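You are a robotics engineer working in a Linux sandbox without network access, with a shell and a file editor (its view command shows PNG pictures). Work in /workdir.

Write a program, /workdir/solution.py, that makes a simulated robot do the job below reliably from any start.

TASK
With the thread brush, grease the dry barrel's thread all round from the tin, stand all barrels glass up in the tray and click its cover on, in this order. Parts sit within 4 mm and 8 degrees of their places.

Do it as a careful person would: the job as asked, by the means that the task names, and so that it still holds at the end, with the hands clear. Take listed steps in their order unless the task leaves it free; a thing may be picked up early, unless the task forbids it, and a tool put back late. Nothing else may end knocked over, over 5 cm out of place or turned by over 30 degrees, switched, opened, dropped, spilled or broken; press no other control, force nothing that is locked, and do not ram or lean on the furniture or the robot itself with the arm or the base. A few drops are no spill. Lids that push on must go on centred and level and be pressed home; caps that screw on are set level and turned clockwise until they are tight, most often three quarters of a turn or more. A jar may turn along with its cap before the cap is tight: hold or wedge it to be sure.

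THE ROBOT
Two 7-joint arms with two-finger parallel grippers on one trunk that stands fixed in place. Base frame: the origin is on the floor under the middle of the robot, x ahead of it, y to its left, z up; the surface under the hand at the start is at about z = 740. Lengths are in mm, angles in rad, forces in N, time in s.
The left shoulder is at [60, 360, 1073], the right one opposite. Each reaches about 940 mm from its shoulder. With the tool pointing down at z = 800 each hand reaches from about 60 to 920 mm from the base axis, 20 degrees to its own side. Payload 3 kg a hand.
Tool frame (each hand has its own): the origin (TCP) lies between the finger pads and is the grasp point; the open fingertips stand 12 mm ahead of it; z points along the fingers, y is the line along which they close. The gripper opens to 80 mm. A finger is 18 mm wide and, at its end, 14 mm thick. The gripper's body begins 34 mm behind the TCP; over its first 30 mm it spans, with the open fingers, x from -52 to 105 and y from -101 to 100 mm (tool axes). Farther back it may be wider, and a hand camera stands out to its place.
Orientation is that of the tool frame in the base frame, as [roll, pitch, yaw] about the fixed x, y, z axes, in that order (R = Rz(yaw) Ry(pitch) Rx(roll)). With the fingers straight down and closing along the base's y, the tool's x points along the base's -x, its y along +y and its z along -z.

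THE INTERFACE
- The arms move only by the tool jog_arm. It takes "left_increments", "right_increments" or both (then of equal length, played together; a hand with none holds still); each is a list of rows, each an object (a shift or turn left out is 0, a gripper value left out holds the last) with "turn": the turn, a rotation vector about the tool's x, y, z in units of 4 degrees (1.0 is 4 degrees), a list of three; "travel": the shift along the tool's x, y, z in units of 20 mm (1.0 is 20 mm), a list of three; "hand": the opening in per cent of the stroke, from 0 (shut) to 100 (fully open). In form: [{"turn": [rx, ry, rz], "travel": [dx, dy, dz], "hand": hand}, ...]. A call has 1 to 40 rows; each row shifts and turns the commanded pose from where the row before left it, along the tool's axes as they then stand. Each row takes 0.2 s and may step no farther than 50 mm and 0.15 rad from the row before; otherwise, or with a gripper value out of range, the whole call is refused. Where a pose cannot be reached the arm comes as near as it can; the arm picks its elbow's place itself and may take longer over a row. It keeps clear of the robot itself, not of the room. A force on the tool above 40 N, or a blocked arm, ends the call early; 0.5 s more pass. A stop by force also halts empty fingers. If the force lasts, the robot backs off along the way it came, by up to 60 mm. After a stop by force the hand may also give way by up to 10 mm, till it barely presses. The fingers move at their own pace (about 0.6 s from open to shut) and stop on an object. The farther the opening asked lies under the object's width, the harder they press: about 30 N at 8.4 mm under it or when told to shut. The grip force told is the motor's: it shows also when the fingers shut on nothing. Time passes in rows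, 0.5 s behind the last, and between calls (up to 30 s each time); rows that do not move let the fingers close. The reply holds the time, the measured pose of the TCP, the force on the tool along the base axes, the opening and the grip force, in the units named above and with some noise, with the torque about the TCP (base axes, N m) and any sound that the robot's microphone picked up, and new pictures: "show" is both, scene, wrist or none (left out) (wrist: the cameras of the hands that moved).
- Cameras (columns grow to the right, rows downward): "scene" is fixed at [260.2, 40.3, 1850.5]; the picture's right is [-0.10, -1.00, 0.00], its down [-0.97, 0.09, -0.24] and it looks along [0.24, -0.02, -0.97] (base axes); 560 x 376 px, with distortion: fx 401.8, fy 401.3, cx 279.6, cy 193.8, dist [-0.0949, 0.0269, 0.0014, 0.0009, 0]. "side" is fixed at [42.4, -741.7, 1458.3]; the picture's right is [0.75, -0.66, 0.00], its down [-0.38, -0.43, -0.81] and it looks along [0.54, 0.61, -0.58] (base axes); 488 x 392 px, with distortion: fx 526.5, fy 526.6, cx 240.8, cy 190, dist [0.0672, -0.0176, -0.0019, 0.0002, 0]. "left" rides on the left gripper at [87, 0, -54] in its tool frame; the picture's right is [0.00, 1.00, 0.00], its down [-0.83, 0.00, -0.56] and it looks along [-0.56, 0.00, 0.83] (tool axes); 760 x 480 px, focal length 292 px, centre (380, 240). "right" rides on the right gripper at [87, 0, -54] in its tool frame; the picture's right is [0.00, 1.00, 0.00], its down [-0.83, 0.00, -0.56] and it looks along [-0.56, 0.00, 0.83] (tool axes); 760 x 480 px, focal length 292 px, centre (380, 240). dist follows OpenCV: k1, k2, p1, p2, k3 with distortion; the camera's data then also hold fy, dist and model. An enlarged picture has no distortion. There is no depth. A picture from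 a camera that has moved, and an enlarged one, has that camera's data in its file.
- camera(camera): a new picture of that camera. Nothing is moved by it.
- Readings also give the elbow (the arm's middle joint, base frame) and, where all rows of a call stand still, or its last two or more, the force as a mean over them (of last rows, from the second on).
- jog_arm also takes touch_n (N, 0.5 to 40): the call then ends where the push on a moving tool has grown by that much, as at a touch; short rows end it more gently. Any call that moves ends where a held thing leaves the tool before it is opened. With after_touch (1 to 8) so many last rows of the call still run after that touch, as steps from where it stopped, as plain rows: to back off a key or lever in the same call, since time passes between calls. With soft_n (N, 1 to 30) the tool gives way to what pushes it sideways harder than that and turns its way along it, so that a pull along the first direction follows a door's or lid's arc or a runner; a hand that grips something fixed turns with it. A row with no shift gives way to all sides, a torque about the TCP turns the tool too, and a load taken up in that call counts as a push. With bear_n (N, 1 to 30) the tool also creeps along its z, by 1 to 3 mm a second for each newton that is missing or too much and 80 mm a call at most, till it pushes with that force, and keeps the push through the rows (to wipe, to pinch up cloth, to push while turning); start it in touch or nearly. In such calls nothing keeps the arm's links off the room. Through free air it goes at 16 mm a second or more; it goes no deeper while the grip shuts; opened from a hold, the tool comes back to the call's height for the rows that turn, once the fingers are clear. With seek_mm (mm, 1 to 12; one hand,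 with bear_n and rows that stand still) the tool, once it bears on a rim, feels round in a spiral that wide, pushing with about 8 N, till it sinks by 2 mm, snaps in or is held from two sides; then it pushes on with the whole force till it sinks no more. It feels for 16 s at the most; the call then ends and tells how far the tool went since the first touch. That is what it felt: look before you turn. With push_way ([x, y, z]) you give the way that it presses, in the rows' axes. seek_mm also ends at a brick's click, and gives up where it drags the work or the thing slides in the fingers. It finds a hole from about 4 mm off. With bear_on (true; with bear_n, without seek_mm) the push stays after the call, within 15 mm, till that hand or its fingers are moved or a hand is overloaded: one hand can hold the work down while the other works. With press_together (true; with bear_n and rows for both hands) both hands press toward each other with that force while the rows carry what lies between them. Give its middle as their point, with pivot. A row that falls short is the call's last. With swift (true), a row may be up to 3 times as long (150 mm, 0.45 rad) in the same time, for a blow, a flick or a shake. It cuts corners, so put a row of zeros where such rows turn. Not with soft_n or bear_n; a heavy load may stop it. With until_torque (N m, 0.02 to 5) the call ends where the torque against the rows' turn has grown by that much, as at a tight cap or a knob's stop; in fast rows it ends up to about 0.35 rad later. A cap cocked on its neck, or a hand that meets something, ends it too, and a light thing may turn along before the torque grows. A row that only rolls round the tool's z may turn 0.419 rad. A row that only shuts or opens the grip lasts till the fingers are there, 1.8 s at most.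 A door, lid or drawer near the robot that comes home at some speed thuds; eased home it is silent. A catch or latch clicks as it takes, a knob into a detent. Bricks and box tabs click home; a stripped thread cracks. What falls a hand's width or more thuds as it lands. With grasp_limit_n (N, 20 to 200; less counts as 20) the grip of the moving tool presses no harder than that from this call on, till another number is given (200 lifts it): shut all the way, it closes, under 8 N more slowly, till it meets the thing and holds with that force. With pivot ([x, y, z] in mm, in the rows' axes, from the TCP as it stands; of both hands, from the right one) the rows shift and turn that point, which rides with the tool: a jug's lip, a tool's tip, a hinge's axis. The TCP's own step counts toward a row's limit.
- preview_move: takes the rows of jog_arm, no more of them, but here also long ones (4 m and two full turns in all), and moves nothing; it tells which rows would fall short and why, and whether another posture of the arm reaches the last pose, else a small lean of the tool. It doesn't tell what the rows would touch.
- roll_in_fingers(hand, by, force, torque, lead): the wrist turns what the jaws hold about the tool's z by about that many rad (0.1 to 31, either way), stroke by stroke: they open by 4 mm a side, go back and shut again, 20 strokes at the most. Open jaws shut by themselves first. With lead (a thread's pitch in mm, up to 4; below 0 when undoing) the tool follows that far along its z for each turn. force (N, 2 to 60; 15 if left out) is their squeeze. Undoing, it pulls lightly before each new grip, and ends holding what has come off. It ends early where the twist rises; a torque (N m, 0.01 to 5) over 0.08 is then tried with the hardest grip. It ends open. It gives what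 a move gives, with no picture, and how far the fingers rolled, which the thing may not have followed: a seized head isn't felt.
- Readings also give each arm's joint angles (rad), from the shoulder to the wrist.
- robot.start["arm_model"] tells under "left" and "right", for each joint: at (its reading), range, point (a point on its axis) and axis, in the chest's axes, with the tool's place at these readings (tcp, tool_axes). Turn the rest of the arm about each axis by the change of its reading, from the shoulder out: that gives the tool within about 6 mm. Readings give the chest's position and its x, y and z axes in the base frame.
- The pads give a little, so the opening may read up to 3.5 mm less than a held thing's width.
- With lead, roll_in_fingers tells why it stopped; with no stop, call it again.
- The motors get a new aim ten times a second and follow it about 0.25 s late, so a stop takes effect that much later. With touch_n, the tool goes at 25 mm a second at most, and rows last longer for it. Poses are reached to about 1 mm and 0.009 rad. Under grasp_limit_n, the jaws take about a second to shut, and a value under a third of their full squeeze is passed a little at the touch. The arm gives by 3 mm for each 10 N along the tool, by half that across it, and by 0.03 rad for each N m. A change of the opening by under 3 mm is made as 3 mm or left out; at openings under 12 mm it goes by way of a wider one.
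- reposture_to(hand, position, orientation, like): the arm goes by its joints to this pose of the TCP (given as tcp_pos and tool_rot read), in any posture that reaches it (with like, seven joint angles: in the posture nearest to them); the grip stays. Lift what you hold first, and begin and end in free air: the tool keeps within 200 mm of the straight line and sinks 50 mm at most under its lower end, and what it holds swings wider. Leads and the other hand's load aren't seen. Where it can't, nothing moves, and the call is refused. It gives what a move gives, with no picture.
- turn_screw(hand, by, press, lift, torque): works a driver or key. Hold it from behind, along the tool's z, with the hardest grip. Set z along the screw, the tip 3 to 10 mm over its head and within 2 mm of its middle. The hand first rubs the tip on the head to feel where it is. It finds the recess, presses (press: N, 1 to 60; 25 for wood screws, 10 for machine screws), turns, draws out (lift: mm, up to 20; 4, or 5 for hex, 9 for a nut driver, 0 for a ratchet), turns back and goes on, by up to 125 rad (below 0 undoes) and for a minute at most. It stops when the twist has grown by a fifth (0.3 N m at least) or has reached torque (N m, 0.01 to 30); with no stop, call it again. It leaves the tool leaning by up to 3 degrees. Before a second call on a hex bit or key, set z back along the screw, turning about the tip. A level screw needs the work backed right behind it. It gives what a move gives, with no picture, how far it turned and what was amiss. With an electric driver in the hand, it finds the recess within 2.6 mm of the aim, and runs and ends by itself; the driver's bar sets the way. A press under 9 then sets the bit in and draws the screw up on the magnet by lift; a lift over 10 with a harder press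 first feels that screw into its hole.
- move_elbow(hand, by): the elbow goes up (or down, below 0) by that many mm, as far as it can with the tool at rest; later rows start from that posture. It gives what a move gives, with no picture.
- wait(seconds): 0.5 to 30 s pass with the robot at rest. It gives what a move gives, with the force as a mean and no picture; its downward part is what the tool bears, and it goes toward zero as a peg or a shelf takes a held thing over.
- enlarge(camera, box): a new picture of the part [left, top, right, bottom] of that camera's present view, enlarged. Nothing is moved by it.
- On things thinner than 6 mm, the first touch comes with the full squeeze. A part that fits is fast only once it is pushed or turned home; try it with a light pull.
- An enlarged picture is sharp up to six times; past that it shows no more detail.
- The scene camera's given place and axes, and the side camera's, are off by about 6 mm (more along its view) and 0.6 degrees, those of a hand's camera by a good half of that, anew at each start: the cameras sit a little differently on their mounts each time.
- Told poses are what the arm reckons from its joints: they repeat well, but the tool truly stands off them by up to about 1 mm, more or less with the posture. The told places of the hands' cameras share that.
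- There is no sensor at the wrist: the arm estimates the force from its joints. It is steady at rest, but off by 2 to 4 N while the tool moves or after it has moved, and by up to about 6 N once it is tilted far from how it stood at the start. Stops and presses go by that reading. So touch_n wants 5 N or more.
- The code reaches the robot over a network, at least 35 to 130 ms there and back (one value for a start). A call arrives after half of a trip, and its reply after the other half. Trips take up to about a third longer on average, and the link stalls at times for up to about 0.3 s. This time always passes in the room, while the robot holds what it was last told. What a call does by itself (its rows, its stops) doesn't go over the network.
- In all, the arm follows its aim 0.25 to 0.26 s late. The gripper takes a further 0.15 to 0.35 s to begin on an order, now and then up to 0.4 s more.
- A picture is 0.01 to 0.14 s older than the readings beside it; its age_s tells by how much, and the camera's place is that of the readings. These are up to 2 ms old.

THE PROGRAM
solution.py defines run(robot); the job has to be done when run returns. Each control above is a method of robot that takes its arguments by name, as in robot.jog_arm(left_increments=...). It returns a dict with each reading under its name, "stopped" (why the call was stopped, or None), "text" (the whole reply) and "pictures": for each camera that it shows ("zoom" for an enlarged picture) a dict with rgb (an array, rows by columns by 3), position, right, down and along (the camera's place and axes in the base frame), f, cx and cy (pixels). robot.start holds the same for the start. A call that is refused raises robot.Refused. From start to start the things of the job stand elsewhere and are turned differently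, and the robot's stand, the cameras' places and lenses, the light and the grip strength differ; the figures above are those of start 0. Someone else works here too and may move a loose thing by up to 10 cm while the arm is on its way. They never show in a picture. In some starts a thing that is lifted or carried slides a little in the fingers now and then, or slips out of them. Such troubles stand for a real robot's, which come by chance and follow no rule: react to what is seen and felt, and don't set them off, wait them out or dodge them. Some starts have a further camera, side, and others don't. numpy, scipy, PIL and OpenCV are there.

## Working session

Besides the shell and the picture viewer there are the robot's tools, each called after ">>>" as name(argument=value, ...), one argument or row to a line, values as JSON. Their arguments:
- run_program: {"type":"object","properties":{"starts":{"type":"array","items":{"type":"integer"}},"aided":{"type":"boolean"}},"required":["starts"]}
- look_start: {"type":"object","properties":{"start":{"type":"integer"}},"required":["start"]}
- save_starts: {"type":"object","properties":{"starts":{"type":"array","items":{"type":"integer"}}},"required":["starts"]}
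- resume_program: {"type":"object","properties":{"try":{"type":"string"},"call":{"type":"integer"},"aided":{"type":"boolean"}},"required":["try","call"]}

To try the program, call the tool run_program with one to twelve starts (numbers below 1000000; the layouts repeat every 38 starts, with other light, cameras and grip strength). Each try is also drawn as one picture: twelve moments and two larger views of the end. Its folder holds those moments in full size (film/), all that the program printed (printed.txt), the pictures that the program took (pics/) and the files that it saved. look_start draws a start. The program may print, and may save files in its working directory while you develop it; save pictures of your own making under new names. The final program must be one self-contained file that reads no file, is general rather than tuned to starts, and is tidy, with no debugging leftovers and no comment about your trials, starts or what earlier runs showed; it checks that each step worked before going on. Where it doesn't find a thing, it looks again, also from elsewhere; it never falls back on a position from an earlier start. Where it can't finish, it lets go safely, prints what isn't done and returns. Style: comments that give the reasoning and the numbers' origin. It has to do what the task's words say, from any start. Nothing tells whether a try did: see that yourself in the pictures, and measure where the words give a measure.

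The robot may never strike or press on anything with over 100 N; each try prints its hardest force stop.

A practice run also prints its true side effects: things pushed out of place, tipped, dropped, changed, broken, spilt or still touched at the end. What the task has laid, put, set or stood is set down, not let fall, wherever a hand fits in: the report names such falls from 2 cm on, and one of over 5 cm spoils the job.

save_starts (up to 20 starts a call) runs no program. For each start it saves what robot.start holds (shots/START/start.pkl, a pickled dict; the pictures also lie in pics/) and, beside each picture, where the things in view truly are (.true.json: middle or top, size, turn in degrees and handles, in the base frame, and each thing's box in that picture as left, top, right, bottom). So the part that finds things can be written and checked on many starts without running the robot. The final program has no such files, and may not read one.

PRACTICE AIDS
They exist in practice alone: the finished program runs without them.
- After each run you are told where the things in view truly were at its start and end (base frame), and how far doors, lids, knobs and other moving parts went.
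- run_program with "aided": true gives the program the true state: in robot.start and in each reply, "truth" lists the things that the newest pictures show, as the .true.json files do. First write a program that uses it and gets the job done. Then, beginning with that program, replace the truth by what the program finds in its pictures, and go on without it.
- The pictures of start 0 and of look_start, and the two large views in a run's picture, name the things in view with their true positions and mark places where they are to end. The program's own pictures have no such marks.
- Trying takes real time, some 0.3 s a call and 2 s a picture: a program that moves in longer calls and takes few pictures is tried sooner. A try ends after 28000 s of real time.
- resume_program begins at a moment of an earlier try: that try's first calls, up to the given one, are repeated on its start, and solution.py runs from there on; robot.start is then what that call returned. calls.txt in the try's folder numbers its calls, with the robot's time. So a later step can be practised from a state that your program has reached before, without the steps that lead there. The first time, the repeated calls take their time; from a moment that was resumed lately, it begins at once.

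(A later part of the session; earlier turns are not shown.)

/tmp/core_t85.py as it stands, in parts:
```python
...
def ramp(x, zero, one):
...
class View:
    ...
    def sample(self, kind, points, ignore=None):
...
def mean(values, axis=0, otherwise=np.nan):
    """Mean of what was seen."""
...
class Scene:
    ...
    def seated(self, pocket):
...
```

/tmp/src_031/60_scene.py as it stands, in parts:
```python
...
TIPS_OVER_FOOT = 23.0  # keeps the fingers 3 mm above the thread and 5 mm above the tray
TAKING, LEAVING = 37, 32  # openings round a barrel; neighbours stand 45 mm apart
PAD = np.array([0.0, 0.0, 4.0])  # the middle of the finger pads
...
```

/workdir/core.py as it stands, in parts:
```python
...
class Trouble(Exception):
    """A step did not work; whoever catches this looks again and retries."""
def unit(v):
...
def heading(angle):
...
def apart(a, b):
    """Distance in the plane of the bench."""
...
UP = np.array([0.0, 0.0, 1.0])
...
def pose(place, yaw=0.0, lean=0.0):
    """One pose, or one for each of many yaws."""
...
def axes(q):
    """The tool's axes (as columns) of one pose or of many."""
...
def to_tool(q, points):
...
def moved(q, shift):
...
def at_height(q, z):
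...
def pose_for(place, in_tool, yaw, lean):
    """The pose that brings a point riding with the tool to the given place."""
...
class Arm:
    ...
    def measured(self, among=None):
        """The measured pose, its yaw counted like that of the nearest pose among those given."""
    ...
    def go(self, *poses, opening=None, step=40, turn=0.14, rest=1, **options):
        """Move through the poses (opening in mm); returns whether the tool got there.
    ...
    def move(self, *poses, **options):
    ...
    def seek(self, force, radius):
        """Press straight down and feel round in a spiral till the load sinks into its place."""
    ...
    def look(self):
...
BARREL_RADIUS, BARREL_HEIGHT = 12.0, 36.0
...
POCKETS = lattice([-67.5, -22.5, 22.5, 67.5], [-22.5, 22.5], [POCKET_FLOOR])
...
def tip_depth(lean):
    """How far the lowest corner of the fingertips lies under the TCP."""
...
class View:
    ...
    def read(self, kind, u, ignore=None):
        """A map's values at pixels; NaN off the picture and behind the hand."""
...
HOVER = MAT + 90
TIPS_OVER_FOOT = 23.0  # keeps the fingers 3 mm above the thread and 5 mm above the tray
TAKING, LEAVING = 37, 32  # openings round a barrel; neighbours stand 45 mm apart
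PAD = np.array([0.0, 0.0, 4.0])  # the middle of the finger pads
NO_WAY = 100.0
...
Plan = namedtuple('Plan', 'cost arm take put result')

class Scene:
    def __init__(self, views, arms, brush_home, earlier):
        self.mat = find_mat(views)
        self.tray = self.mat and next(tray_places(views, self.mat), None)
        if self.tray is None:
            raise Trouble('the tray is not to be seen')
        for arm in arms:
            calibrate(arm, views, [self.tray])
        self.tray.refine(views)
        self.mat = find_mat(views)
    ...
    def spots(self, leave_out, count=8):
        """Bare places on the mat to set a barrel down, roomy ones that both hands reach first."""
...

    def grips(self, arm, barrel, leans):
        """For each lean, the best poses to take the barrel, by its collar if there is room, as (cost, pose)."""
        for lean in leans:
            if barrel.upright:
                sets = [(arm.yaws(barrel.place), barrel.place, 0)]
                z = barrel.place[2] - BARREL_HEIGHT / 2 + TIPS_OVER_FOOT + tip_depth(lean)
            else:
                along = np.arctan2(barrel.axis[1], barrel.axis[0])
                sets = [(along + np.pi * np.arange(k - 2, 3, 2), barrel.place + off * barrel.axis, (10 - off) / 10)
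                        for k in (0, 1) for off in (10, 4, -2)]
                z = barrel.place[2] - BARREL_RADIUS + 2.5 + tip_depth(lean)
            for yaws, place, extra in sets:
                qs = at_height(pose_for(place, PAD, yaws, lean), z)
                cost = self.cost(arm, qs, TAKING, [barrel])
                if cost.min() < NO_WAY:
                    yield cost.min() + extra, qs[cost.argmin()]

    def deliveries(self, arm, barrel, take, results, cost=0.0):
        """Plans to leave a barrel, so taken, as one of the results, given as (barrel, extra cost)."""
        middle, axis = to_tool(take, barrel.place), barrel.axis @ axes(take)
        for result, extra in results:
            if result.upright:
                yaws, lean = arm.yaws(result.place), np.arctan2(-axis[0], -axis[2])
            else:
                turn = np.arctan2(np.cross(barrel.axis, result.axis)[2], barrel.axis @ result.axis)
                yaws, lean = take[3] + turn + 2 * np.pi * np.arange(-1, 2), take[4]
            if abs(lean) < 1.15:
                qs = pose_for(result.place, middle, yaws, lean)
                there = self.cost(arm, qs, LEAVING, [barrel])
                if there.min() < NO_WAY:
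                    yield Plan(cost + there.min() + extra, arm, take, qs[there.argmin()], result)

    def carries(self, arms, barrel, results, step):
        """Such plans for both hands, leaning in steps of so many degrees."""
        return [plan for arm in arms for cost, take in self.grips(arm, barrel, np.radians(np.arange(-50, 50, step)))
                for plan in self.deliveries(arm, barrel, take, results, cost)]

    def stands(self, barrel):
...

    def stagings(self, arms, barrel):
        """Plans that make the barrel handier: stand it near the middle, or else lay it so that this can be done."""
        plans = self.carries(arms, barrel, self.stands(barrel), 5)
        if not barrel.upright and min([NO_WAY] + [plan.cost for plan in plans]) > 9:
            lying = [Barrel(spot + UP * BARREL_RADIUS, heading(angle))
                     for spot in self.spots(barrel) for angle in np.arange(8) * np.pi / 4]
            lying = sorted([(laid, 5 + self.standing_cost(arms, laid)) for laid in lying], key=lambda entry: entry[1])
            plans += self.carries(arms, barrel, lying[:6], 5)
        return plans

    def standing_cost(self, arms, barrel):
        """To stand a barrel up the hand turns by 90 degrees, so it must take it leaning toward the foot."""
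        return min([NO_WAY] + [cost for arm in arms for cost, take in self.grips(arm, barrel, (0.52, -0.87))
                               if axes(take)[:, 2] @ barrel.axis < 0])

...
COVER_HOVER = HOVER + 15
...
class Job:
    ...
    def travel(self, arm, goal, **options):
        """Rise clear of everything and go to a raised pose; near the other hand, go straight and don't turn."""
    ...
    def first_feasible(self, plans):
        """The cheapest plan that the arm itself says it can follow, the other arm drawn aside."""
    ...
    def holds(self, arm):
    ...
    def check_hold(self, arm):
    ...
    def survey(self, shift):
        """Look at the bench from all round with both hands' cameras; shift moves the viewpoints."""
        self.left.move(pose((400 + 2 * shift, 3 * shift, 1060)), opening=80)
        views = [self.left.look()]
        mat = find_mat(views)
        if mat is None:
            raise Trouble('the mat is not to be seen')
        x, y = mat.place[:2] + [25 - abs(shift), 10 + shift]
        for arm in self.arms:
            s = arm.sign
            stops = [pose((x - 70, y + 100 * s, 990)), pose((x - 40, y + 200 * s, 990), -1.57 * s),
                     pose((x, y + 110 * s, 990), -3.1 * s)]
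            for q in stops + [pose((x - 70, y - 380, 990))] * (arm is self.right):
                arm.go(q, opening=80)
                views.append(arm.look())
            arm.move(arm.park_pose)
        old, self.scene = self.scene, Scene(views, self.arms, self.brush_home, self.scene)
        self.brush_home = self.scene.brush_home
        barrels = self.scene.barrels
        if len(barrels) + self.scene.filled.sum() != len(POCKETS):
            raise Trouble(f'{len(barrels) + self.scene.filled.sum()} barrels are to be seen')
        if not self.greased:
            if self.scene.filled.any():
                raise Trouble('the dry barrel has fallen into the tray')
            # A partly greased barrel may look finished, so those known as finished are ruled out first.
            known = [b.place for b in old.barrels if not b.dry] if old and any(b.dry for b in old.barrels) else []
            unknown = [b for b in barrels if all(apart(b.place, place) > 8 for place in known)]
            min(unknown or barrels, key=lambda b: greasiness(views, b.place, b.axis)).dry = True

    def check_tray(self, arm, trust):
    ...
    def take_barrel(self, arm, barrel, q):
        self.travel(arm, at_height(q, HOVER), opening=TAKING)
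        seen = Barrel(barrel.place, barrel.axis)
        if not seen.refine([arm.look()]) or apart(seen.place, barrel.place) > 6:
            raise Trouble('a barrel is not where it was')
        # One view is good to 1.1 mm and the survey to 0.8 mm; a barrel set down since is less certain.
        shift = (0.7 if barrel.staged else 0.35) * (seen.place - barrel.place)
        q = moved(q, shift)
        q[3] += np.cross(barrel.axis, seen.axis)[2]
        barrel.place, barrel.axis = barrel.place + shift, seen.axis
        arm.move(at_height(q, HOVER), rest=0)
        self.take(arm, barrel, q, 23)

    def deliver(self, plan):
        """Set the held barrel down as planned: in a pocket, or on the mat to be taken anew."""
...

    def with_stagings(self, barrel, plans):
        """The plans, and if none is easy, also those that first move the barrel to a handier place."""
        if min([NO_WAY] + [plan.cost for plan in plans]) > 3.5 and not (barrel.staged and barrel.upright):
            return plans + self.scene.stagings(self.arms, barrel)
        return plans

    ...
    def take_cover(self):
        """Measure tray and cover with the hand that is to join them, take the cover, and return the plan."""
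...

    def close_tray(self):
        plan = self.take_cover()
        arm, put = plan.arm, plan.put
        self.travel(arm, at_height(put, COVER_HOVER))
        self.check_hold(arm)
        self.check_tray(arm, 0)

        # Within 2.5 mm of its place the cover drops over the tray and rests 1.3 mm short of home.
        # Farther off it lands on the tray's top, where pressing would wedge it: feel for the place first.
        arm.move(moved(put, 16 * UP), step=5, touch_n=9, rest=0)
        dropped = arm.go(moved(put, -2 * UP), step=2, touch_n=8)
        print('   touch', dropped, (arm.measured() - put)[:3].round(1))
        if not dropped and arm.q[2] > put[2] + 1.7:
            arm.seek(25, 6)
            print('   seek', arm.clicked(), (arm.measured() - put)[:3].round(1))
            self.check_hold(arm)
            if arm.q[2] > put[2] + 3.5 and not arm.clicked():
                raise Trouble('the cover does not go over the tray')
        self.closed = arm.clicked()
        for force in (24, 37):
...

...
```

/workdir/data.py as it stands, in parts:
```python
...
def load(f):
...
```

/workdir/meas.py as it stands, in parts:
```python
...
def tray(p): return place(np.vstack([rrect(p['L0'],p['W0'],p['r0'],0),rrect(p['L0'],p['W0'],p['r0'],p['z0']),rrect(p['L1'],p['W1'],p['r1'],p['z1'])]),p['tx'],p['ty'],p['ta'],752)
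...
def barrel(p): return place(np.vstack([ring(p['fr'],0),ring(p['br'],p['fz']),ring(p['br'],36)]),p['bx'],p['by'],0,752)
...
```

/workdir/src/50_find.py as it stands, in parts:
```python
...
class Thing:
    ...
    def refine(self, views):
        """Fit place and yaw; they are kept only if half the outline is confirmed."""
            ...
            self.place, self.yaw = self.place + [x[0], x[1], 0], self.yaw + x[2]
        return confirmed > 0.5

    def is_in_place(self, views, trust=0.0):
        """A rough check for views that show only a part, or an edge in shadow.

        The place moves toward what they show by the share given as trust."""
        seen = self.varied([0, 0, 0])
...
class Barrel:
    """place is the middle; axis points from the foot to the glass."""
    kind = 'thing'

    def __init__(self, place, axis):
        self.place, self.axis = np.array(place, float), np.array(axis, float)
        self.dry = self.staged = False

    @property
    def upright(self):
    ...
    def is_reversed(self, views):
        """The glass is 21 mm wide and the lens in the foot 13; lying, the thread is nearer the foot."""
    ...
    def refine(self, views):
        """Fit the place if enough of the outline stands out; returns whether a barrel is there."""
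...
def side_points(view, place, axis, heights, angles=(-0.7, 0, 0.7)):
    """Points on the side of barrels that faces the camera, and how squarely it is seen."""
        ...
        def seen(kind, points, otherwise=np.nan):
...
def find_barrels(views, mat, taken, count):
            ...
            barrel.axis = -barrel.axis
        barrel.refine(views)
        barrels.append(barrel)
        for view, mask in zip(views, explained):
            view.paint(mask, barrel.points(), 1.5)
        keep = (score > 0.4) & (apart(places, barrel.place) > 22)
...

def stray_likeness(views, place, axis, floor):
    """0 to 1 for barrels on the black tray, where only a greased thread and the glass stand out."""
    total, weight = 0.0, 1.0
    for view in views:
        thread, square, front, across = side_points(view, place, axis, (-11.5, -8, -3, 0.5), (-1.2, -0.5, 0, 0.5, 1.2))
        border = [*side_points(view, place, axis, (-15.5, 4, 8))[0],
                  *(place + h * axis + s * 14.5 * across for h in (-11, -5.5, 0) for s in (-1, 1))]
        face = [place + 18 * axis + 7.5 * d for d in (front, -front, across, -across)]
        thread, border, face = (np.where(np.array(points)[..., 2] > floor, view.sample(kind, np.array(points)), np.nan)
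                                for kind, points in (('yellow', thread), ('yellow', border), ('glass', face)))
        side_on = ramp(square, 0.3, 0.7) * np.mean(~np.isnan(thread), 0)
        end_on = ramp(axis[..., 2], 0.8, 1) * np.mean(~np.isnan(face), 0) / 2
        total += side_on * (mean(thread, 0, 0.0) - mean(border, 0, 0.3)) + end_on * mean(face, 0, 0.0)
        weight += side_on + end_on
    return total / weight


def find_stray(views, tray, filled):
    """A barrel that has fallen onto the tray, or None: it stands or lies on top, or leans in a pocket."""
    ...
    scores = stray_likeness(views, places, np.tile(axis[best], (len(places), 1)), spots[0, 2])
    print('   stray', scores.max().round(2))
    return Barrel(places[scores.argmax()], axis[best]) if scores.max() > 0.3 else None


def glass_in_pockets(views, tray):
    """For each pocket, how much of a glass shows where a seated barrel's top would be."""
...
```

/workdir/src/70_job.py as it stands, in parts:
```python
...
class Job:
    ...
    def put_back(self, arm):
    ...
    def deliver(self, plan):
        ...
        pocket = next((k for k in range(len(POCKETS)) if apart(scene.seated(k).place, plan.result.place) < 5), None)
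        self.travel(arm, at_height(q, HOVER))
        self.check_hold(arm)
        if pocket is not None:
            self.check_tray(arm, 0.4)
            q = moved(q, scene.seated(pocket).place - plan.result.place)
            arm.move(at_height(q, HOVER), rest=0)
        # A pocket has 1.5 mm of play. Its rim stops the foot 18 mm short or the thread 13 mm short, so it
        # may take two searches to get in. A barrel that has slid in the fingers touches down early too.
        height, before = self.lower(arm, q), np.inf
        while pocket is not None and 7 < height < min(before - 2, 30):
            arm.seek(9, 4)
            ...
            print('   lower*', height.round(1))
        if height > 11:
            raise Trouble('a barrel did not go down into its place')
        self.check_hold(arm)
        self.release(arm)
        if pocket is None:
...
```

```bash
cd /workdir && grep -h "^142 \|^233 " runs/031_start111/drift.txt; grep -h "^70 \|^253 " runs/031_start42/drift.txt; grep -h "^56 \|^158 " runs/031_start98/drift.txt
python3 - <<'E'
p='src/50_find.py'; s=open(p).read()
s=s.replace('''    """place is the middle; axis points from the foot to the glass."""
    kind = 'thing'

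    def __init__(self, place, axis):
        self.place, self.axis = np.array(place, float), np.array(axis, float)
''','''    """place is the middle; axis points from the foot to the glass.

    grips tells where along the axis it may be taken when it doesn't stand, the best place first."""
    kind = 'thing'

    def __init__(self, place, axis, grips=(10, 4, -2)):
        self.place, self.axis, self.grips = np.array(place, float), np.array(axis, float), grips
''')
s=s.replace('''    print('   stray', scores.max().round(2))
    return Barrel(places[scores.argmax()], axis[best]) if scores.max() > 0.3 else None
''','''    print('   stray', scores.max().round(2))
    # One that leans is taken by its upper end. Which way one lies can't be told, so its thread is taken.
    grips = np.sign(axis[best, 2]) * np.array([10, 4]) if axis[best, 2] else (-5, 1)
    return Barrel(places[scores.argmax()], axis[best], grips) if scores.max() > 0.35 else None
''')
s=s.replace("    return confirmed\n\n\n\n\nclass Backdrop","    return confirmed\n\n\nclass Backdrop")
open(p,'w').write(s)

p='src/60_scene.py'; s=open(p).read()
s=s.replace('''            barrel.refine(views)
        self.tin =''','''            barrel.refine(views)
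        self.missing = np.sum(~self.filled) - len(self.barrels)
        self.stray = find_stray(views, self.tray, self.filled) if self.missing else None
        self.tin =''')
old=s[s.index("    def grips(self, arm"):s.index("    def carries(")]
new='''    def grips(self, arm, barrel, leans):
        """For each lean, the best poses to take the barrel, by its collar if there is room, as (cost, pose)."""
        if abs(barrel.axis[2]) > 0.9:
            ways = [(arm.yaws(barrel.place), barrel.place, TIPS_OVER_FOOT - BARREL_HEIGHT / 2, 0)]
        else:
            ways = [(yaws_along(barrel.axis, k), barrel.place + off * barrel.axis, 2.5 - BARREL_RADIUS, 0.6 * rank)
                    for k in (0, 1) for rank, off in enumerate(barrel.grips)]
        for lean in leans:
            for yaws, place, tips, extra in ways:
                qs = at_height(pose_for(place, PAD, yaws, lean), place[2] + tips + tip_depth(lean))
                cost = self.cost(arm, qs, TAKING, [barrel])
                if cost.min() < NO_WAY:
                    yield cost.min() + extra, qs[cost.argmin()]

    def deliveries(self, arm, barrel, take, results, cost=0.0):
        """Plans to leave a barrel, so taken, as one of the results, given as (barrel, extra cost)."""
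        middle, axis = to_tool(take, barrel.place), barrel.axis @ axes(take)
        standing = np.arctan2(-axis[0], -axis[2])
        for result, extra in results:
            if result.upright:
                yaws, lean = arm.yaws(result.place), standing
            else:
                yaws, lean = yaws_along(result.axis, int(standing < 0)), standing - np.copysign(np.pi / 2, standing)
            if abs(lean) < 1.15:
                qs = pose_for(result.place, middle, yaws, lean)
                there = self.cost(arm, qs, LEAVING, [barrel])
                if there.min() < NO_WAY:
                    yield Plan(cost + there.min() + extra, arm, take, qs[there.argmin()], result)

'''
s=s.replace(old,new)
old=s[s.index("    def stagings("):s.index("    def standing_cost(")]
new='''    def layings(self, arms, barrel):
        """Lying results from which it is easy to stand the barrel up; 1.5 mm high, for the fingertips' sake."""
        lying = [Barrel(spot + UP * (BARREL_RADIUS + 1.5), heading(angle))
                 for spot in self.spots(barrel) for angle in np.arange(8) * np.pi / 4]
        return sorted([(laid, 5 + self.standing_cost(arms, laid)) for laid in lying], key=lambda entry: entry[1])[:6]

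    def stagings(self, arms, barrel):
        """Plans that make the barrel handier: stand it near the middle, or else lay it so that this can be done."""
        plans = self.carries(arms, barrel, self.stands(barrel), 5)
        if not barrel.upright and min([NO_WAY] + [plan.cost for plan in plans]) > 9:
            plans += self.carries(arms, barrel, self.layings(arms, barrel), 5)
        return plans

'''
s=s.replace(old,new)
s=s.replace('''class Scene:
''','''def yaws_along(axis, half_turns):
    """The yaws that head along the axis, or with one half turn against it."""
    return np.arctan2(axis[1], axis[0]) + np.pi * np.arange(half_turns - 2, 3, 2)


class Scene:
''')
open(p,'w').write(s)

p='src/70_job.py'; s=open(p).read()
s=s.replace('''        barrels = self.scene.barrels
        if len(barrels) + self.scene.filled.sum() != len(POCKETS):
            raise Trouble(f'{len(barrels) + self.scene.filled.sum()} barrels are to be seen')
        if not self.greased:
''','''        barrels = self.scene.barrels
        if self.scene.stray:
            self.lift_off_tray(self.scene.stray)
        if self.scene.missing:
            raise Trouble(f'{self.scene.missing} of the barrels not seen on the bench or in a pocket')
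        if not self.greased:
''')
s=s.replace('''        seen = Barrel(barrel.place, barrel.axis)
        if not seen.refine([arm.look()]) or apart(seen.place, barrel.place) > 6:
            raise Trouble('a barrel is not where it was')
''','''        seen, views = Barrel(barrel.place, barrel.axis), [arm.look()]
        if not seen.refine(views) or apart(seen.place, barrel.place) > 6:
            raise Trouble('a barrel is not where it was')
        if barrel.staged and barrel.upright and seen.is_reversed(views):
            raise Trouble('a barrel has been stood on its glass')
''')
s=s.replace('''    def with_stagings(''','''    def lift_off_tray(self, barrel):
        """Move a barrel that has fallen onto the tray to the mat, where it can be seen properly."""
        scene = self.scene
        results = scene.stands(barrel) if barrel.upright else scene.layings(self.arms, barrel)
        plan = self.first_feasible(scene.carries(self.arms, barrel, results, 5))
        self.travel(plan.arm, at_height(plan.take, HOVER), opening=TAKING)
        self.take(plan.arm, barrel, plan.take, 23)
        self.deliver(plan)

    def with_stagings(''')
old=s[s.index("    def close_tray(self):"):s.index("            arm.seek(25, 6)")]
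new='''    def regain_cover(self, arm, put):
        """It has slipped onto the tray: feel for its top with open fingers and take its ridge again."""
        arm.move(at_height(arm.q, put[2] + 45), opening=70, rest=0)
        arm.move(moved(put, 45 * UP), rest=0)
        arm.go(moved(put, -5 * UP), step=2, touch_n=8)
        arm.move(moved(arm.measured(), 2 * UP))
        arm.move(opening=0, rest=6)
        self.check_hold(arm)

    def close_tray(self):
        plan = self.take_cover()
        arm, put = plan.arm, plan.put
        try:
            self.travel(arm, at_height(put, COVER_HOVER))
            self.check_hold(arm)
            self.check_tray(arm, 0)
            arm.move(moved(put, 16 * UP), step=5, touch_n=9, rest=0)
            arm.go(moved(put, -2 * UP), step=2, touch_n=8)
            self.check_hold(arm)
        except Trouble:
            if self.holds(arm) or apart(arm.q, put) > 20:
                raise
            self.regain_cover(arm, put)

        # Within 2.5 mm of its place the cover drops over the tray and rests 1.3 mm short of home.
        # Farther off it lands on the tray's top, where pressing would wedge it: feel for the place first.
        print('   touch', (arm.q - put)[2].round(1), (arm.measured() - put)[:3].round(1))
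        if arm.q[2] > put[2] + 1.7:
'''
s=s.replace(old,new)
open(p,'w').write(s)
E
./mk.sh && python3 - <<'E'
exec(open('/workdir/core.py').read())
for lean0 in (-.7,.3,.8):
  for ax in (unit([1,0,.5]),unit([1,0,-.5]),-UP,heading(0),-heading(0)):
    take=pose((0,0,0),0,lean0); axis=ax@axes(take); st=np.arctan2(-axis[0],-axis[2]); res=heading(1.)
    q=pose((0,0,0),yaws_along(res,int(st<0))[0],st-np.copysign(np.pi/2,st))
    assert np.allclose(axes(q)@axis,res,atol=1e-6)
print('ok')
E
```

```text
142 r travel [-188.9  104.    -0.3] [184.  -5.   1.] [-0.4  0.4  0.6] 0.0
233 r take [ 0.1 -0.2 -1.7] [-0. -1.  1.] [ 0.1 -1.2  1.1] 0.0
70 l roll_to [ 0.3  0.5 -0.4] [ 1.  2. -2.] [ 0.2 -0.4 -0.6] 0.0
253 l travel [ 0.7  2.6 -0.4] [ 3. 11. -4.] [-2.8  0.5  0.5] 0.0
56 r travel [-0.4 -1.1  0.5] [ 2.  2. -1.] [ 0.1 -0.7 -1. ] 7.4
158 l roll_to [-0.3  0.4  0. ] [ 3. -4.  2.] [-0.5  0.1  0.8] 0.0
ok
```

```bash
cd /workdir && python3 - <<'E'
p='src/70_job.py'; s=open(p).read()
s=s.replace('''        self.travel(arm, at_height(q, HOVER))
        self.check_hold(arm)
        if pocket is not None:
            self.check_tray(arm, 0.4)
            q = moved(q, scene.seated(pocket).place - plan.result.place)
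            arm.move(at_height(q, HOVER), rest=0)
''','''        self.travel(arm, at_height(q, HOVER))
        if pocket is not None:
            self.check_tray(arm, 0.4)
            q = moved(q, scene.seated(pocket).place - plan.result.place)
            arm.move(at_height(q, HOVER), rest=0)
        self.check_hold(arm)
''')
s=s.replace("while pocket is not None and 7 < height < min(before - 2, 30):","while pocket is not None and self.holds(arm) and 7 < height < min(before - 2, 30):")
s=s.replace('''        if height > 11:
            raise Trouble('a barrel did not go down into its place')
        self.check_hold(arm)
''','''        self.check_hold(arm)
        if height > 11:
            raise Trouble('a barrel did not go down into its place')
''')
s=s.replace('''opening=TAKING)
        self.take(plan.arm, barrel, plan.take, 23)''','''opening=TAKING)
        self.check_tray(plan.arm, 0)
        self.take(plan.arm, barrel, plan.take, 23)''')
open(p,'w').write(s)
E
cat src/dev_c3.py; cat > src/dev_drop2.py <<'E'

_ct=Job.check_tray
def check_tray(self,arm,trust):
    _ct(self,arm,trust)
    if not arm.load: return
    self.k=getattr(self,'k',0)+1
    if not hasattr(self,'rng'): self.rng=np.random.default_rng(int(self.scene.tray.place[0]*10))
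    cover=arm.load.thing is self.scene.cover
    if cover and getattr(self,'cd',0): return
    if cover or self.k in (2,4,7,10):
        self.cd=cover
        off=self.rng.uniform(0,4) if cover else self.rng.uniform(7,20); q=arm.q.copy()
        arm.go(moved(q,off*heading(self.rng.uniform(0,6.28)))); arm.go(opening=30,rest=6); arm.go(q,opening=0,rest=3)
        self.robot.camera(camera=arm.name)
        print('DROP',cover,round(off,1),[(t['centre'],t['tilt']) for t in self.robot.last['truth'] if ('cover' in t['name'] and cover) or 'barrel' in t['name'] and (t['tilt']>5 or t['centre'][2]>776)], self.scene.tray.place.round(1))
Job.check_tray=check_tray
E
cat src/dev_log.py src/dev_c3.py src/dev_drop2.py > src/dev_tmp.py; ./mk.sh dev_tmp.py
```

```text
_init0=Job.__init__
def init0(self,robot):
    _init0(self,robot); self.greased=True
Job.__init__=init0
```

>>> run_program(
  starts=[38,47],
  aided=true,
)

```text
start 38: the program ran to its end; ended at 1050 s after 435 calls; force stops 0; side effects: none; picture: runs/035_start38/film.png
truly, at the start (base frame, mm): thread brush middle [420.0, -95.0, 774.0], turned 90.0 degrees; dry barrel middle [692.0, -39.0, 770.0], turned -128.0 degrees; small blister tray middle [590.0, -45.0, 763.0], turned -90.0 degrees; finished barrel middle [427.0, 76.0, 770.0], turned 19.0 degrees; finished barrel middle [493.0, 280.0, 770.0], turned -170.0 degrees; finished barrel middle [499.0, 26.0, 770.0], turned -10.0 degrees; finished barrel middle [677.0, 278.0, 770.0], turned -40.0 degrees; finished barrel middle [476.0, -104.0, 770.0], turned -99.0 degrees; finished barrel middle [708.0, 184.0, 770.0], turned -34.0 degrees; finished barrel middle [586.0, 253.0, 770.0], turned -30.0 degrees; small clear cover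 middle [575.0, -422.0, 762.0], turned 80.0 degrees; grease tin middle [517.0, -193.0, 762.0], turned -81.0 degrees; lot hole plate middle [575.0, 165.0, 754.0], turned -94.0 degrees
truly, at the end (base frame, mm): thread brush middle [420.0, -95.0, 774.0], turned 90.0 degrees; dry barrel middle [692.0, -39.0, 770.0], turned -128.0 degrees; small blister tray middle [589.0, -42.0, 763.0], turned -90.0 degrees; finished barrel middle [610.0, 25.0, 774.0], turned 3.0 degrees; finished barrel middle [610.0, -19.0, 774.0], turned 166.0 degrees; finished barrel middle [616.0, -63.0, 782.0], turned -7.0 degrees; finished barrel middle [677.0, 278.0, 770.0], turned -40.0 degrees; finished barrel middle [453.0, 167.0, 764.0], turned -177.0 degrees; finished barrel middle [708.0, 184.0, 770.0], turned -34.0 degrees; finished barrel middle [586.0, 253.0, 770.0], turned -30.0 degrees; small clear cover middle [575.0, -422.0, 762.0], turned 80.0 degrees; grease tin middle [517.0, -193.0, 762.0], turned -81.0 degrees

start 47: the program ran to its end; ended at 936 s after 421 calls; force stops 0; side effects: none; picture: runs/035_start47/film.png
truly, at the start (base frame, mm): thread brush middle [520.0, -195.0, 774.0], turned 90.0 degrees; dry barrel middle [743.0, -354.0, 758.0], turned 139.0 degrees; small blister tray middle [690.0, -145.0, 763.0], turned -90.0 degrees; finished barrel middle [594.0, -57.0, 770.0], turned 41.0 degrees; finished barrel middle [653.0, -14.0, 770.0], turned -170.0 degrees; finished barrel middle [766.0, 176.0, 770.0], turned -46.0 degrees; finished barrel middle [617.0, 177.0, 770.0], turned -106.0 degrees; finished barrel middle [500.0, 142.0, 770.0], turned -135.0 degrees; finished barrel middle [501.0, 88.0, 770.0], turned 144.0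 degrees; finished barrel middle [749.0, -282.0, 770.0], turned 29.0 degrees; small clear cover middle [635.0, -489.0, 762.0], turned 151.0 degrees; grease tin middle [587.0, -275.0, 762.0], turned -81.0 degrees; lot hole plate middle [675.0, 65.0, 754.0], turned -94.0 degrees
truly, at the end (base frame, mm): thread brush middle [520.0, -195.0, 774.0], turned 90.0 degrees; dry barrel middle [716.0, -223.0, 792.0], turned 166.0 degrees; small blister tray middle [691.0, -142.0, 763.0], turned -91.0 degrees; finished barrel middle [715.0, -120.0, 774.0], turned 46.0 degrees; finished barrel middle [670.0, -74.0, 774.0], turned -136.0 degrees; finished barrel middle [766.0, 176.0, 770.0], turned -46.0 degrees; finished barrel middle [712.0, -164.0, 774.0], turned -116.0 degrees; finished barrel middle [716.0, -74.0, 774.0], turned -161.0 degrees; finished barrel middle [488.0, 79.0, 764.0], turned 44.0 degrees; finished barrel middle [749.0, -282.0, 770.0], turned 29.0 degrees; small clear cover middle [635.0, -489.0, 762.0], turned 151.0 degrees; grease tin middle [587.0, -275.0, 762.0], turned -81.0 degrees
```

```bash
cd /workdir && for d in runs/035_*; do echo == $d; grep -v "held\|inplace" $d/out.txt | sed 's/; the commanded pose.*//; s/the force on the tool changed by as much as was asked/touch/' | cut -c1-170; done
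```

```text
== runs/035_start38
plan 23 t 45 seat_next 0 right 0.5 [425.4, 75.7, 787.0, 1.4, 0.0] [610.7, 21.7, 791.0, 1.1, 0.0]
   lower -0.2 [1.5 0.1 2.6]
plan 39 t 89 seat_next 0 left 0.5 [475.6, -103.5, 787.0, -0.5, 0.0] [610.9, -23.1, 791.0, -1.1, 0.0]
DROP False 11.1 [([572.0, -25.0, 783.0], 133)] [589.2 -44.8 752. ]
Starting over from a fresh look: the left hand has lost its hold
   stray 0.47
plan 75 t 153 survey 0 right 6.8 [568.0, -25.0, 788.5, 2.7, 0.0] [450.0, 185.0, 768.0, 1.6, 0.0]
  # 83 survey>lift_off_tray>deliver>lower>lower stopped in row 7 (right hand): touch
   lower 11.4 [-0.7  0.2  0.3]
Starting over from a fresh look: a barrel did not go down into its place
   lower 0.2 [-1.2  0.1  3.3]
   stray 0.43
plan 109 t 240 survey 0 right 6.8 [565.6, -22.7, 788.5, 2.7, 0.0] [450.0, 185.0, 768.0, 1.6, 0.0]
  # 117 survey>lift_off_tray>deliver>lower>lower stopped in row 7 (right hand): touch
   lower 12.0 [-1.1  0.5 -0.3]
Starting over from a fresh look: a barrel did not go down into its place
  # 120 clear_hands>put_back>lower>lower stopped in row 10 (right hand): touch
   lower 1.1 [-0.5  0.5  0.1]
   stray 0.4
plan 143 t 327 survey 0 right 6.8 [565.5, -22.2, 788.5, 2.7, 0.0] [450.0, 185.0, 768.0, 1.6, 0.0]
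  # 151 survey>lift_off_tray>deliver>lower>lower stopped in row 7 (right hand): touch
   lower 11.6 [-0.8  1.6 -0.3]
Starting over from a fresh look: a barrel did not go down into its place
  # 154 clear_hands>put_back>lower>lower stopped in row 10 (right hand): touch
   lower 0.0 [-1.1 -0.3  0.3]
   stray 0.4
plan 177 t 415 survey 0 right 6.8 [569.4, -21.9, 788.5, -0.4, 0.0] [450.0, 185.0, 768.0, 1.6, 0.0]
  # 185 survey>lift_off_tray>deliver>lower>lower stopped in row 7 (right hand): touch
   lower 11.6 [-1.1  2.  -0.6]
Starting over from a fresh look: a barrel did not go down into its place
  # 188 clear_hands>put_back>lower>lower stopped in row 10 (right hand): touch
   lower 0.3 [-1.9  0.1  0.2]
   stray 0.43
plan 211 t 501 survey 0 right 6.8 [566.1, -18.9, 788.5, 2.7, 0.0] [450.0, 185.0, 768.0, 1.6, 0.0]
  # 219 survey>lift_off_tray>deliver>lower>lower stopped in row 8 (right hand): touch
   lower 10.9 [-0.3  1.1 -0.2]
Starting over from a fresh look: 1 of the barrels not seen on the bench or in a pocket
plan 242 t 579 seat_next 0 right 0.5 [492.2, 279.8, 787.0, 1.5, 0.0] [609.2, -19.9, 791.0, 1.1, 0.0]
  # 253 seat_next>deliver>lower>lower stopped in row 10 (right hand): touch
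   lower -0.3 [-1.5  2.3  0.9]
plan 256 t 616 seat_next 0 right 0.5 [497.4, 25.4, 787.0, 0.5, 0.0] [609.3, -64.6, 791.0, 1.0, 0.0]
DROP False 9.3 [([616.0, -63.0, 782.0], 40), ([453.0, 167.0, 764.0], 90)] [587.  -42.3 752. ]
Starting over from a fresh look: the right hand has lost its hold
   stray 0.73
Starting over from a fresh look: no way to reach it
   stray 0.72
Starting over from a fresh look: no way to reach it
   stray 0.74
Starting over from a fresh look: no way to reach it
   stray 0.71
Starting over from a fresh look: no way to reach it
   stray 0.62
Starting over from a fresh look: no way to reach it
   stray 0.62
Starting over from a fresh look: no way to reach it
   stray 0.63
Starting over from a fresh look: no way to reach it
   stray 0.63
Starting over from a fresh look: no way to reach it
   stray 0.61
Starting over from a fresh look: no way to reach it
Not done: standing all barrels in the tray, clicking the cover on
== runs/035_start47
plan 23 t 42 seat_next 0 right 0.5 [500.9, 141.8, 787.0, 1.4, 0.0] [713.4, -76.9, 791.0, 0.9, 0.0]
  # 34 seat_next>deliver>lower>lower stopped in row 6 (right hand): touch
   lower 13.2 [0.7 2.2 1.1]
   lower* -0.2
plan 38 t 83 seat_next 0 right 0.5 [501.5, 87.7, 787.0, 1.3, 0.0] [713.4, -121.7, 791.0, 1.0, 0.0]
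Starting over from a fresh look: a barrel is not where it was
plan 61 t 128 seat_next 0 right 0.5 [540.7, 2.2, 787.0, 1.2, 0.0] [713.8, -121.8, 791.0, 1.0, 0.0]
DROP False 11.1 [([716.0, -127.0, 783.0], 56)] [ 691.2 -143.8  752. ]
Starting over from a fresh look: the right hand has lost its hold
   stray 0.67
plan 97 t 203 survey 0 left 6.6 [722.7, -131.6, 791.9, -0.8, 0.3] [497.8, 72.2, 770.4, -0.8, -0.1]
  # 105 survey>lift_off_tray>deliver>lower>lower stopped in row 10 (left hand): touch
   lower -0.3 [-0.2  0.7  0.6]
Starting over from a fresh look: 1 of the barrels not seen on the bench or in a pocket
plan 128 t 281 seat_next 0 right 0.5 [595.3, -57.3, 787.0, 0.9, 0.0] [714.0, -120.9, 791.0, 1.0, 0.0]
   lower -0.2 [-0.3 -0.9  1.3]
plan 142 t 317 seat_next 0 right 0.5 [619.4, 175.2, 787.0, 1.3, 0.0] [713.9, -165.6, 791.0, 1.0, 0.0]
DROP False 15.7 [([699.0, -158.0, 792.0], 0), ([488.0, 79.0, 764.0], 90)] [ 691.3 -143.3  752. ]
Starting over from a fresh look: the right hand has lost its hold
   stray 0.6
plan 178 t 380 survey 0 right 3.1 [700.8, -159.4, 809.0, 0.8, 0.0] [570.0, 0.0, 787.0, 1.2, 0.0]
   lower 0.2 [-0.9 -1.3  3.5]
Starting over from a fresh look: 1 of the barrels not seen on the bench or in a pocket
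plan 209 t 452 seat_next 0 right 0.5 [571.2, -1.3, 787.0, 1.2, 0.0] [713.6, -165.9, 791.0, 1.0, 0.0]
  # 220 seat_next>deliver>lower>lower stopped in row 6 (right hand): touch
   lower 12.2 [-2.  -1.8  1.1]
   lower* -0.4
plan 226 t 497 seat_next 0 left 0.5 [654.5, -17.0, 787.0, -1.1, 0.0] [668.7, -75.9, 791.0, -0.5, 0.0]
   lower -0.1 [-1.9 -0.6  4.1]
plan 242 t 528 seat_next 0 right 0.5 [743.1, -352.4, 775.0, 0.6, 0.0] [713.5, -211.6, 791.0, 1.0, 0.0]
DROP False 10.6 [([716.0, -223.0, 792.0], 2), ([488.0, 79.0, 764.0], 90)] [ 691.6 -143.2  752. ]
Starting over from a fresh look: the right hand has lost its hold
   stray 0.23
Starting over from a fresh look: 1 of the barrels not seen on the bench or in a pocket
   stray 0.24
Starting over from a fresh look: 1 of the barrels not seen on the bench or in a pocket
   stray 0.22
Starting over from a fresh look: 1 of the barrels not seen on the bench or in a pocket
   stray 0.24
Starting over from a fresh look: 1 of the barrels not seen on the bench or in a pocket
   stray 0.25
Starting over from a fresh look: 1 of the barrels not seen on the bench or in a pocket
   stray 0.25
Starting over from a fresh look: 1 of the barrels not seen on the bench or in a pocket
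   stray 0.24
Starting over from a fresh look: 1 of the barrels not seen on the bench or in a pocket
   stray 0.24
Starting over from a fresh look: 1 of the barrels not seen on the bench or in a pocket
   stray 0.25
Starting over from a fresh look: 1 of the barrels not seen on the bench or in a pocket
Not done: standing all barrels in the tray, clicking the cover on
```

```bash
cd /workdir && python3 - <<'E'
p='src/50_find.py'; s=open(p).read()
old=s[s.index("def stray_likeness"):s.index("def find_stray")]
new='''def stray_likeness(views, place, axis, floor):
    """Like barrel_likeness, on the black tray: only a greased thread and an upturned glass stand out there."""
    totals, weights = 0.0, 0.7
    for view in views:
        thread, square, front, across = side_points(view, place, axis, (-11.5, -8, -3, 0.5), (-1.2, -0.5, 0, 0.5, 1.2))
        border = [*side_points(view, place, axis, (-15.5, 4, 8))[0],
                  *(place + h * axis + s * 14.5 * across for h in (-11, -5.5, 0) for s in (-1, 1))]
        face = [place + 18 * axis + 7.5 * d for d in (front, -front, across, -across)]
        thread, border, face = (np.where(np.array(points)[..., 2] > floor, view.sample(kind, np.array(points)), np.nan)
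                                for kind, points in (('yellow', thread), ('yellow', border), ('glass', face)))
        weight = np.array([ramp(square, 0.3, 0.7) * np.mean(~np.isnan(thread), 0),
                           ramp(axis[:, 2], 0.9, 1) * np.mean(~np.isnan(face), 0)])
        totals += weight * [mean(thread, 0, 0.0) - mean(border, 0, 0.3), mean(face, 0, 0.0) / 2]
        weights += weight
    return np.sum(totals / weights, 0)


'''
s=s.replace(old,new).replace("if scores.max() > 0.35 else None","if scores.max() > 0.25 else None")
open(p,'w').write(s)
p='src/60_scene.py'; s=open(p).read()
s=s.replace("cost = self.cost(arm, qs, TAKING, [barrel])","cost = self.cost(arm, qs, NARROW if barrel is self.stray else WIDE, [barrel])")
s=s.replace("TAKING, LEAVING = 37, 32  # openings round a barrel; neighbours stand 45 mm apart","WIDE, NARROW = 37, 32  # openings round a barrel; the narrow one fits between pockets 45 mm apart")
s=s.replace("TAKING","WIDE").replace("LEAVING","NARROW")
open(p,'w').write(s)
p='src/70_job.py'; s=open(p).read()
old=s[s.index("    def lift_off_tray"):s.index("    def with_stagings")]
new='''    def lift_off_tray(self, barrel):
        """Move a barrel that has fallen onto the tray to the mat, where it can be seen properly."""
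        scene = self.scene
        results = scene.stands(barrel) if barrel.upright else scene.layings(self.arms, barrel)
        _, arm, take, put, _ = self.first_feasible(scene.carries(self.arms, barrel, results, 5))
        self.travel(arm, at_height(take, HOVER), opening=NARROW)
        self.check_tray(arm, 0)
        self.take(arm, barrel, take, 23)
        arm.load = arm.load._replace(back_to=put)
        self.put_back(arm)

'''
s=s.replace(old,new).replace("TAKING","WIDE")
s=s.replace('''            self.lift_off_tray(self.scene.stray)
''','''            self.lift_off_tray(self.scene.stray)
            raise Trouble('a barrel had fallen onto the tray')
''')
open(p,'w').write(s)
E
ls -d runs/034_* runs/035_* runs/031_start85 runs/031_start96 | OMP_NUM_THREADS=1 OPENBLAS_NUM_THREADS=1 xargs -P 2 -n1 sh -c 'python3 t8.py $0 > /tmp/o_$$; cat /tmp/o_$$' 2>&1 | grep -v "^   stray 0.[5-9]" | cut -c1-150;  cat src/dev_log.py src/dev_c3.py src/dev_drop2.py > src/dev_tmp.py; ./mk.sh dev_tmp.py
```

```text
runs/031_start96 tray err [ 0.98 -0.08] strays []
   stray 0.09
runs/031_start85 tray err [0.5  1.01] strays []
   stray 0.16
   stray 1.0
runs/034_start38 tray err [-1.92 -0.42] strays [([547.0, 9.0, 792.0], 0)]
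   stray 1.0
   [0.2 0.6 0. ] tilt 0 0 head 0 -15.0 0.9
   stray 0.14
   stray 1.05
runs/034_start39 tray err [-0.31 -1.09] strays [([824.0, -235.0, 792.0], 0), ([810.0, -208.0, 782.0], 47), ([757.0, -175.0, 792.0], 0)]
   stray 1.05
   [ 0.3 -0.9  0. ] tilt 0 0 head 0 -68.0 0.9
   [-0.2 -1.4  0. ] tilt 0 0 head 0 -156.0 0.9
   [-0.8 -1.4  0.5] tilt 46 47 head 158 -42.0 1.0
   stray 0.18
runs/034_start43 tray err [-0.32  1.68] strays [([738.0, 65.0, 786.0], 90), ([782.0, 82.0, 792.0], 0), ([754.0, 90.0, 792.0], 0)]
   [0.3 1.8 0. ] tilt 0 0 head 0 -67.0 0.9
   [-0.1  2.1  0. ] tilt 0 0 head 0 121.0 0.9
   [ 7.5 -6.   0. ] tilt 90 90 head -45 38.0 1.0
   stray 0.33
   [49.2  0.2  0. ] tilt 0 0 head 0 121.0 1.0
runs/034_start47 tray err [1.55 1.03] strays [([709.0, -172.0, 783.0], 58)]
   [ 1.2 -1.1 -0.5] tilt 63 58 head -113 -99.0 0.9
   stray 0.14
runs/035_start38 tray err [-1.69  0.18] strays [([616.0, -63.0, 782.0], 40)]
   [-1.   1.   0.5] tilt 46 40 head 23 -7.0 0.9
   stray 0.19
   stray 0.36
runs/035_start47 tray err [1.41 0.9 ] strays [([716.0, -223.0, 792.0], 2)]
   stray 0.36
   [-0.6  2.6  0. ] tilt 0 2 head 0 166.0 0.8
   stray 0.15
```

>>> run_program(
  starts=[38,47,43,53],
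  aided=true,
)

```text
start 38: the program ran to its end; ended at 712 s after 299 calls; force stops 0; side effects: none; picture: runs/036_start38/film.png
truly, at the start (base frame, mm): thread brush middle [420.0, -95.0, 774.0], turned 90.0 degrees; dry barrel middle [692.0, -39.0, 770.0], turned -128.0 degrees; small blister tray middle [590.0, -45.0, 763.0], turned -90.0 degrees; finished barrel middle [427.0, 76.0, 770.0], turned 19.0 degrees; finished barrel middle [493.0, 280.0, 770.0], turned -170.0 degrees; finished barrel middle [499.0, 26.0, 770.0], turned -10.0 degrees; finished barrel middle [677.0, 278.0, 770.0], turned -40.0 degrees; finished barrel middle [476.0, -104.0, 770.0], turned -99.0 degrees; finished barrel middle [708.0, 184.0, 770.0], turned -34.0 degrees; finished barrel middle [586.0, 253.0, 770.0], turned -30.0 degrees; small clear cover middle [575.0, -422.0, 762.0], turned 80.0 degrees; grease tin middle [517.0, -193.0, 762.0], turned -81.0 degrees; lot hole plate middle [575.0, 165.0, 754.0], turned -94.0 degrees
truly, at the end (base frame, mm): thread brush middle [420.0, -95.0, 774.0], turned 90.0 degrees; dry barrel middle [692.0, -39.0, 770.0], turned -128.0 degrees; small blister tray middle [590.0, -45.0, 763.0], turned -90.0 degrees; finished barrel middle [614.0, 23.0, 774.0], turned 2.0 degrees; finished barrel middle [617.0, -64.0, 783.0], turned 161.0 degrees; finished barrel middle [499.0, 26.0, 770.0], turned -10.0 degrees; finished barrel middle [677.0, 278.0, 770.0], turned -40.0 degrees; finished barrel middle [612.0, -22.0, 774.0], turned -137.0 degrees; finished barrel middle [708.0, 184.0, 770.0], turned -34.0 degrees; finished barrel middle [586.0, 253.0, 770.0], turned -30.0 degrees; small clear cover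 middle [575.0, -422.0, 762.0], turned 80.0 degrees; grease tin middle [517.0, -193.0, 762.0], turned -81.0 degrees

start 47: the program ran to its end; ended at 881 s after 396 calls; force stops 0; side effects: none; picture: runs/036_start47/film.png
truly, at the start (base frame, mm): thread brush middle [520.0, -195.0, 774.0], turned 90.0 degrees; dry barrel middle [743.0, -354.0, 758.0], turned 139.0 degrees; small blister tray middle [690.0, -145.0, 763.0], turned -90.0 degrees; finished barrel middle [594.0, -57.0, 770.0], turned 41.0 degrees; finished barrel middle [653.0, -14.0, 770.0], turned -170.0 degrees; finished barrel middle [766.0, 176.0, 770.0], turned -46.0 degrees; finished barrel middle [617.0, 177.0, 770.0], turned -106.0 degrees; finished barrel middle [500.0, 142.0, 770.0], turned -135.0 degrees; finished barrel middle [501.0, 88.0, 770.0], turned 144.0 degrees; finished barrel middle [749.0, -282.0, 770.0], turned 29.0 degrees; small clear cover middle [635.0, -489.0, 762.0], turned 151.0 degrees; grease tin middle [587.0, -275.0, 762.0], turned -81.0 degrees; lot hole plate middle [675.0, 65.0, 754.0], turned -94.0 degrees
truly, at the end (base frame, mm): thread brush middle [520.0, -195.0, 774.0], turned 90.0 degrees; dry barrel middle [710.0, -208.0, 782.0], turned 172.0 degrees; small blister tray middle [690.0, -145.0, 763.0], turned -90.0 degrees; finished barrel middle [714.0, -123.0, 774.0], turned 46.0 degrees; finished barrel middle [669.0, -77.0, 774.0], turned -136.0 degrees; finished barrel middle [766.0, 176.0, 770.0], turned -46.0 degrees; finished barrel middle [714.0, -168.0, 774.0], turned -119.0 degrees; finished barrel middle [714.0, -76.0, 774.0], turned -160.0 degrees; finished barrel middle [491.0, 77.0, 764.0], turned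 -135.0 degrees; finished barrel middle [749.0, -282.0, 770.0], turned 29.0 degrees; small clear cover middle [635.0, -489.0, 762.0], turned 151.0 degrees; grease tin middle [587.0, -275.0, 762.0], turned -81.0 degrees

start 43: the program ran to its end; ended at 1022 s after 474 calls; force stops 1, the hardest at 42 N; side effects: none; picture: runs/036_start43/film.png
truly, at the start (base frame, mm): thread brush middle [570.0, -45.0, 774.0], turned 90.0 degrees; dry barrel middle [586.0, 93.0, 770.0], turned -168.0 degrees; small blister tray middle [735.0, 59.0, 763.0], turned 30.0 degrees; finished barrel middle [816.0, 309.0, 770.0], turned -120.0 degrees; finished barrel middle [547.0, 280.0, 770.0], turned 54.0 degrees; finished barrel middle [545.0, 192.0, 770.0], turned 39.0 degrees; finished barrel middle [891.0, 194.0, 752.0], turned -90.0 degrees; finished barrel middle [582.0, 142.0, 770.0], turned 40.0 degrees; finished barrel middle [710.0, 304.0, 770.0], turned -87.0 degrees; finished barrel middle [800.0, -118.0, 770.0], turned -75.0 degrees; small clear cover middle [855.0, -300.0, 762.0], turned -7.0 degrees; grease tin middle [664.0, -86.0, 762.0], turned -111.0 degrees
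truly, at the end (base frame, mm): thread brush middle [570.0, -45.0, 774.0], turned 90.0 degrees; dry barrel middle [788.0, 112.0, 774.0], turned -146.0 degrees; small blister tray middle [739.0, 61.0, 763.0], turned 29.0 degrees; finished barrel middle [709.0, 71.0, 774.0], turned -137.0 degrees; finished barrel middle [770.0, 53.0, 774.0], turned 8.0 degrees; finished barrel middle [809.0, 75.0, 774.0], turned 118.0 degrees; finished barrel middle [671.0, 49.0, 775.0], turned 85.0 degrees; finished barrel middle [729.0, 31.0, 774.0], turned -84.0 degrees; finished barrel middle [749.0, 93.0, 774.0], turned -70.0 degrees; finished barrel middle [692.0, 10.0, 775.0], turned -72.0 degrees; small clear cover middle [748.0, 65.0, 793.0], turned 29.0 degrees

start 53: the program ran to its end; ended at 715 s after 301 calls; force stops 0; side effects: none; picture: runs/036_start53/film.png
truly, at the start (base frame, mm): thread brush middle [620.0, -95.0, 774.0], turned 90.0 degrees; dry barrel middle [711.0, 62.0, 770.0], turned 47.0 degrees; small blister tray middle [766.0, -50.0, 763.0], turned 18.0 degrees; finished barrel middle [559.0, -127.0, 770.0], turned -31.0 degrees; finished barrel middle [812.0, 72.0, 770.0], turned 42.0 degrees; finished barrel middle [901.0, 55.0, 770.0], turned 85.0 degrees; finished barrel middle [620.0, 186.0, 770.0], turned 120.0 degrees; finished barrel middle [775.0, 272.0, 770.0], turned 111.0 degrees; finished barrel middle [869.0, 274.0, 770.0], turned -131.0 degrees; finished barrel middle [718.0, 271.0, 770.0], turned -166.0 degrees; small clear cover middle [721.0, -438.0, 762.0], turned 54.0 degrees; grease tin middle [691.0, -185.0, 762.0], turned -94.0 degrees; lot hole plate middle [775.0, 165.0, 754.0], turned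 -94.0 degrees
truly, at the end (base frame, mm): thread brush middle [620.0, -95.0, 774.0], turned 90.0 degrees; dry barrel middle [777.0, -17.0, 782.0], turned 30.0 degrees; small blister tray middle [765.0, -50.0, 763.0], turned 18.0 degrees; finished barrel middle [838.0, -51.0, 774.0], turned -139.0 degrees; finished barrel middle [812.0, 72.0, 770.0], turned 42.0 degrees; finished barrel middle [901.0, 55.0, 770.0], turned 85.0 degrees; finished barrel middle [822.0, -8.0, 774.0], turned -105.0 degrees; finished barrel middle [775.0, 272.0, 770.0], turned 111.0 degrees; finished barrel middle [869.0, 274.0, 770.0], turned -131.0 degrees; finished barrel middle [718.0, 271.0, 770.0], turned -166.0 degrees; small clear cover middle [721.0, -438.0, 762.0], turned 54.0 degrees
```

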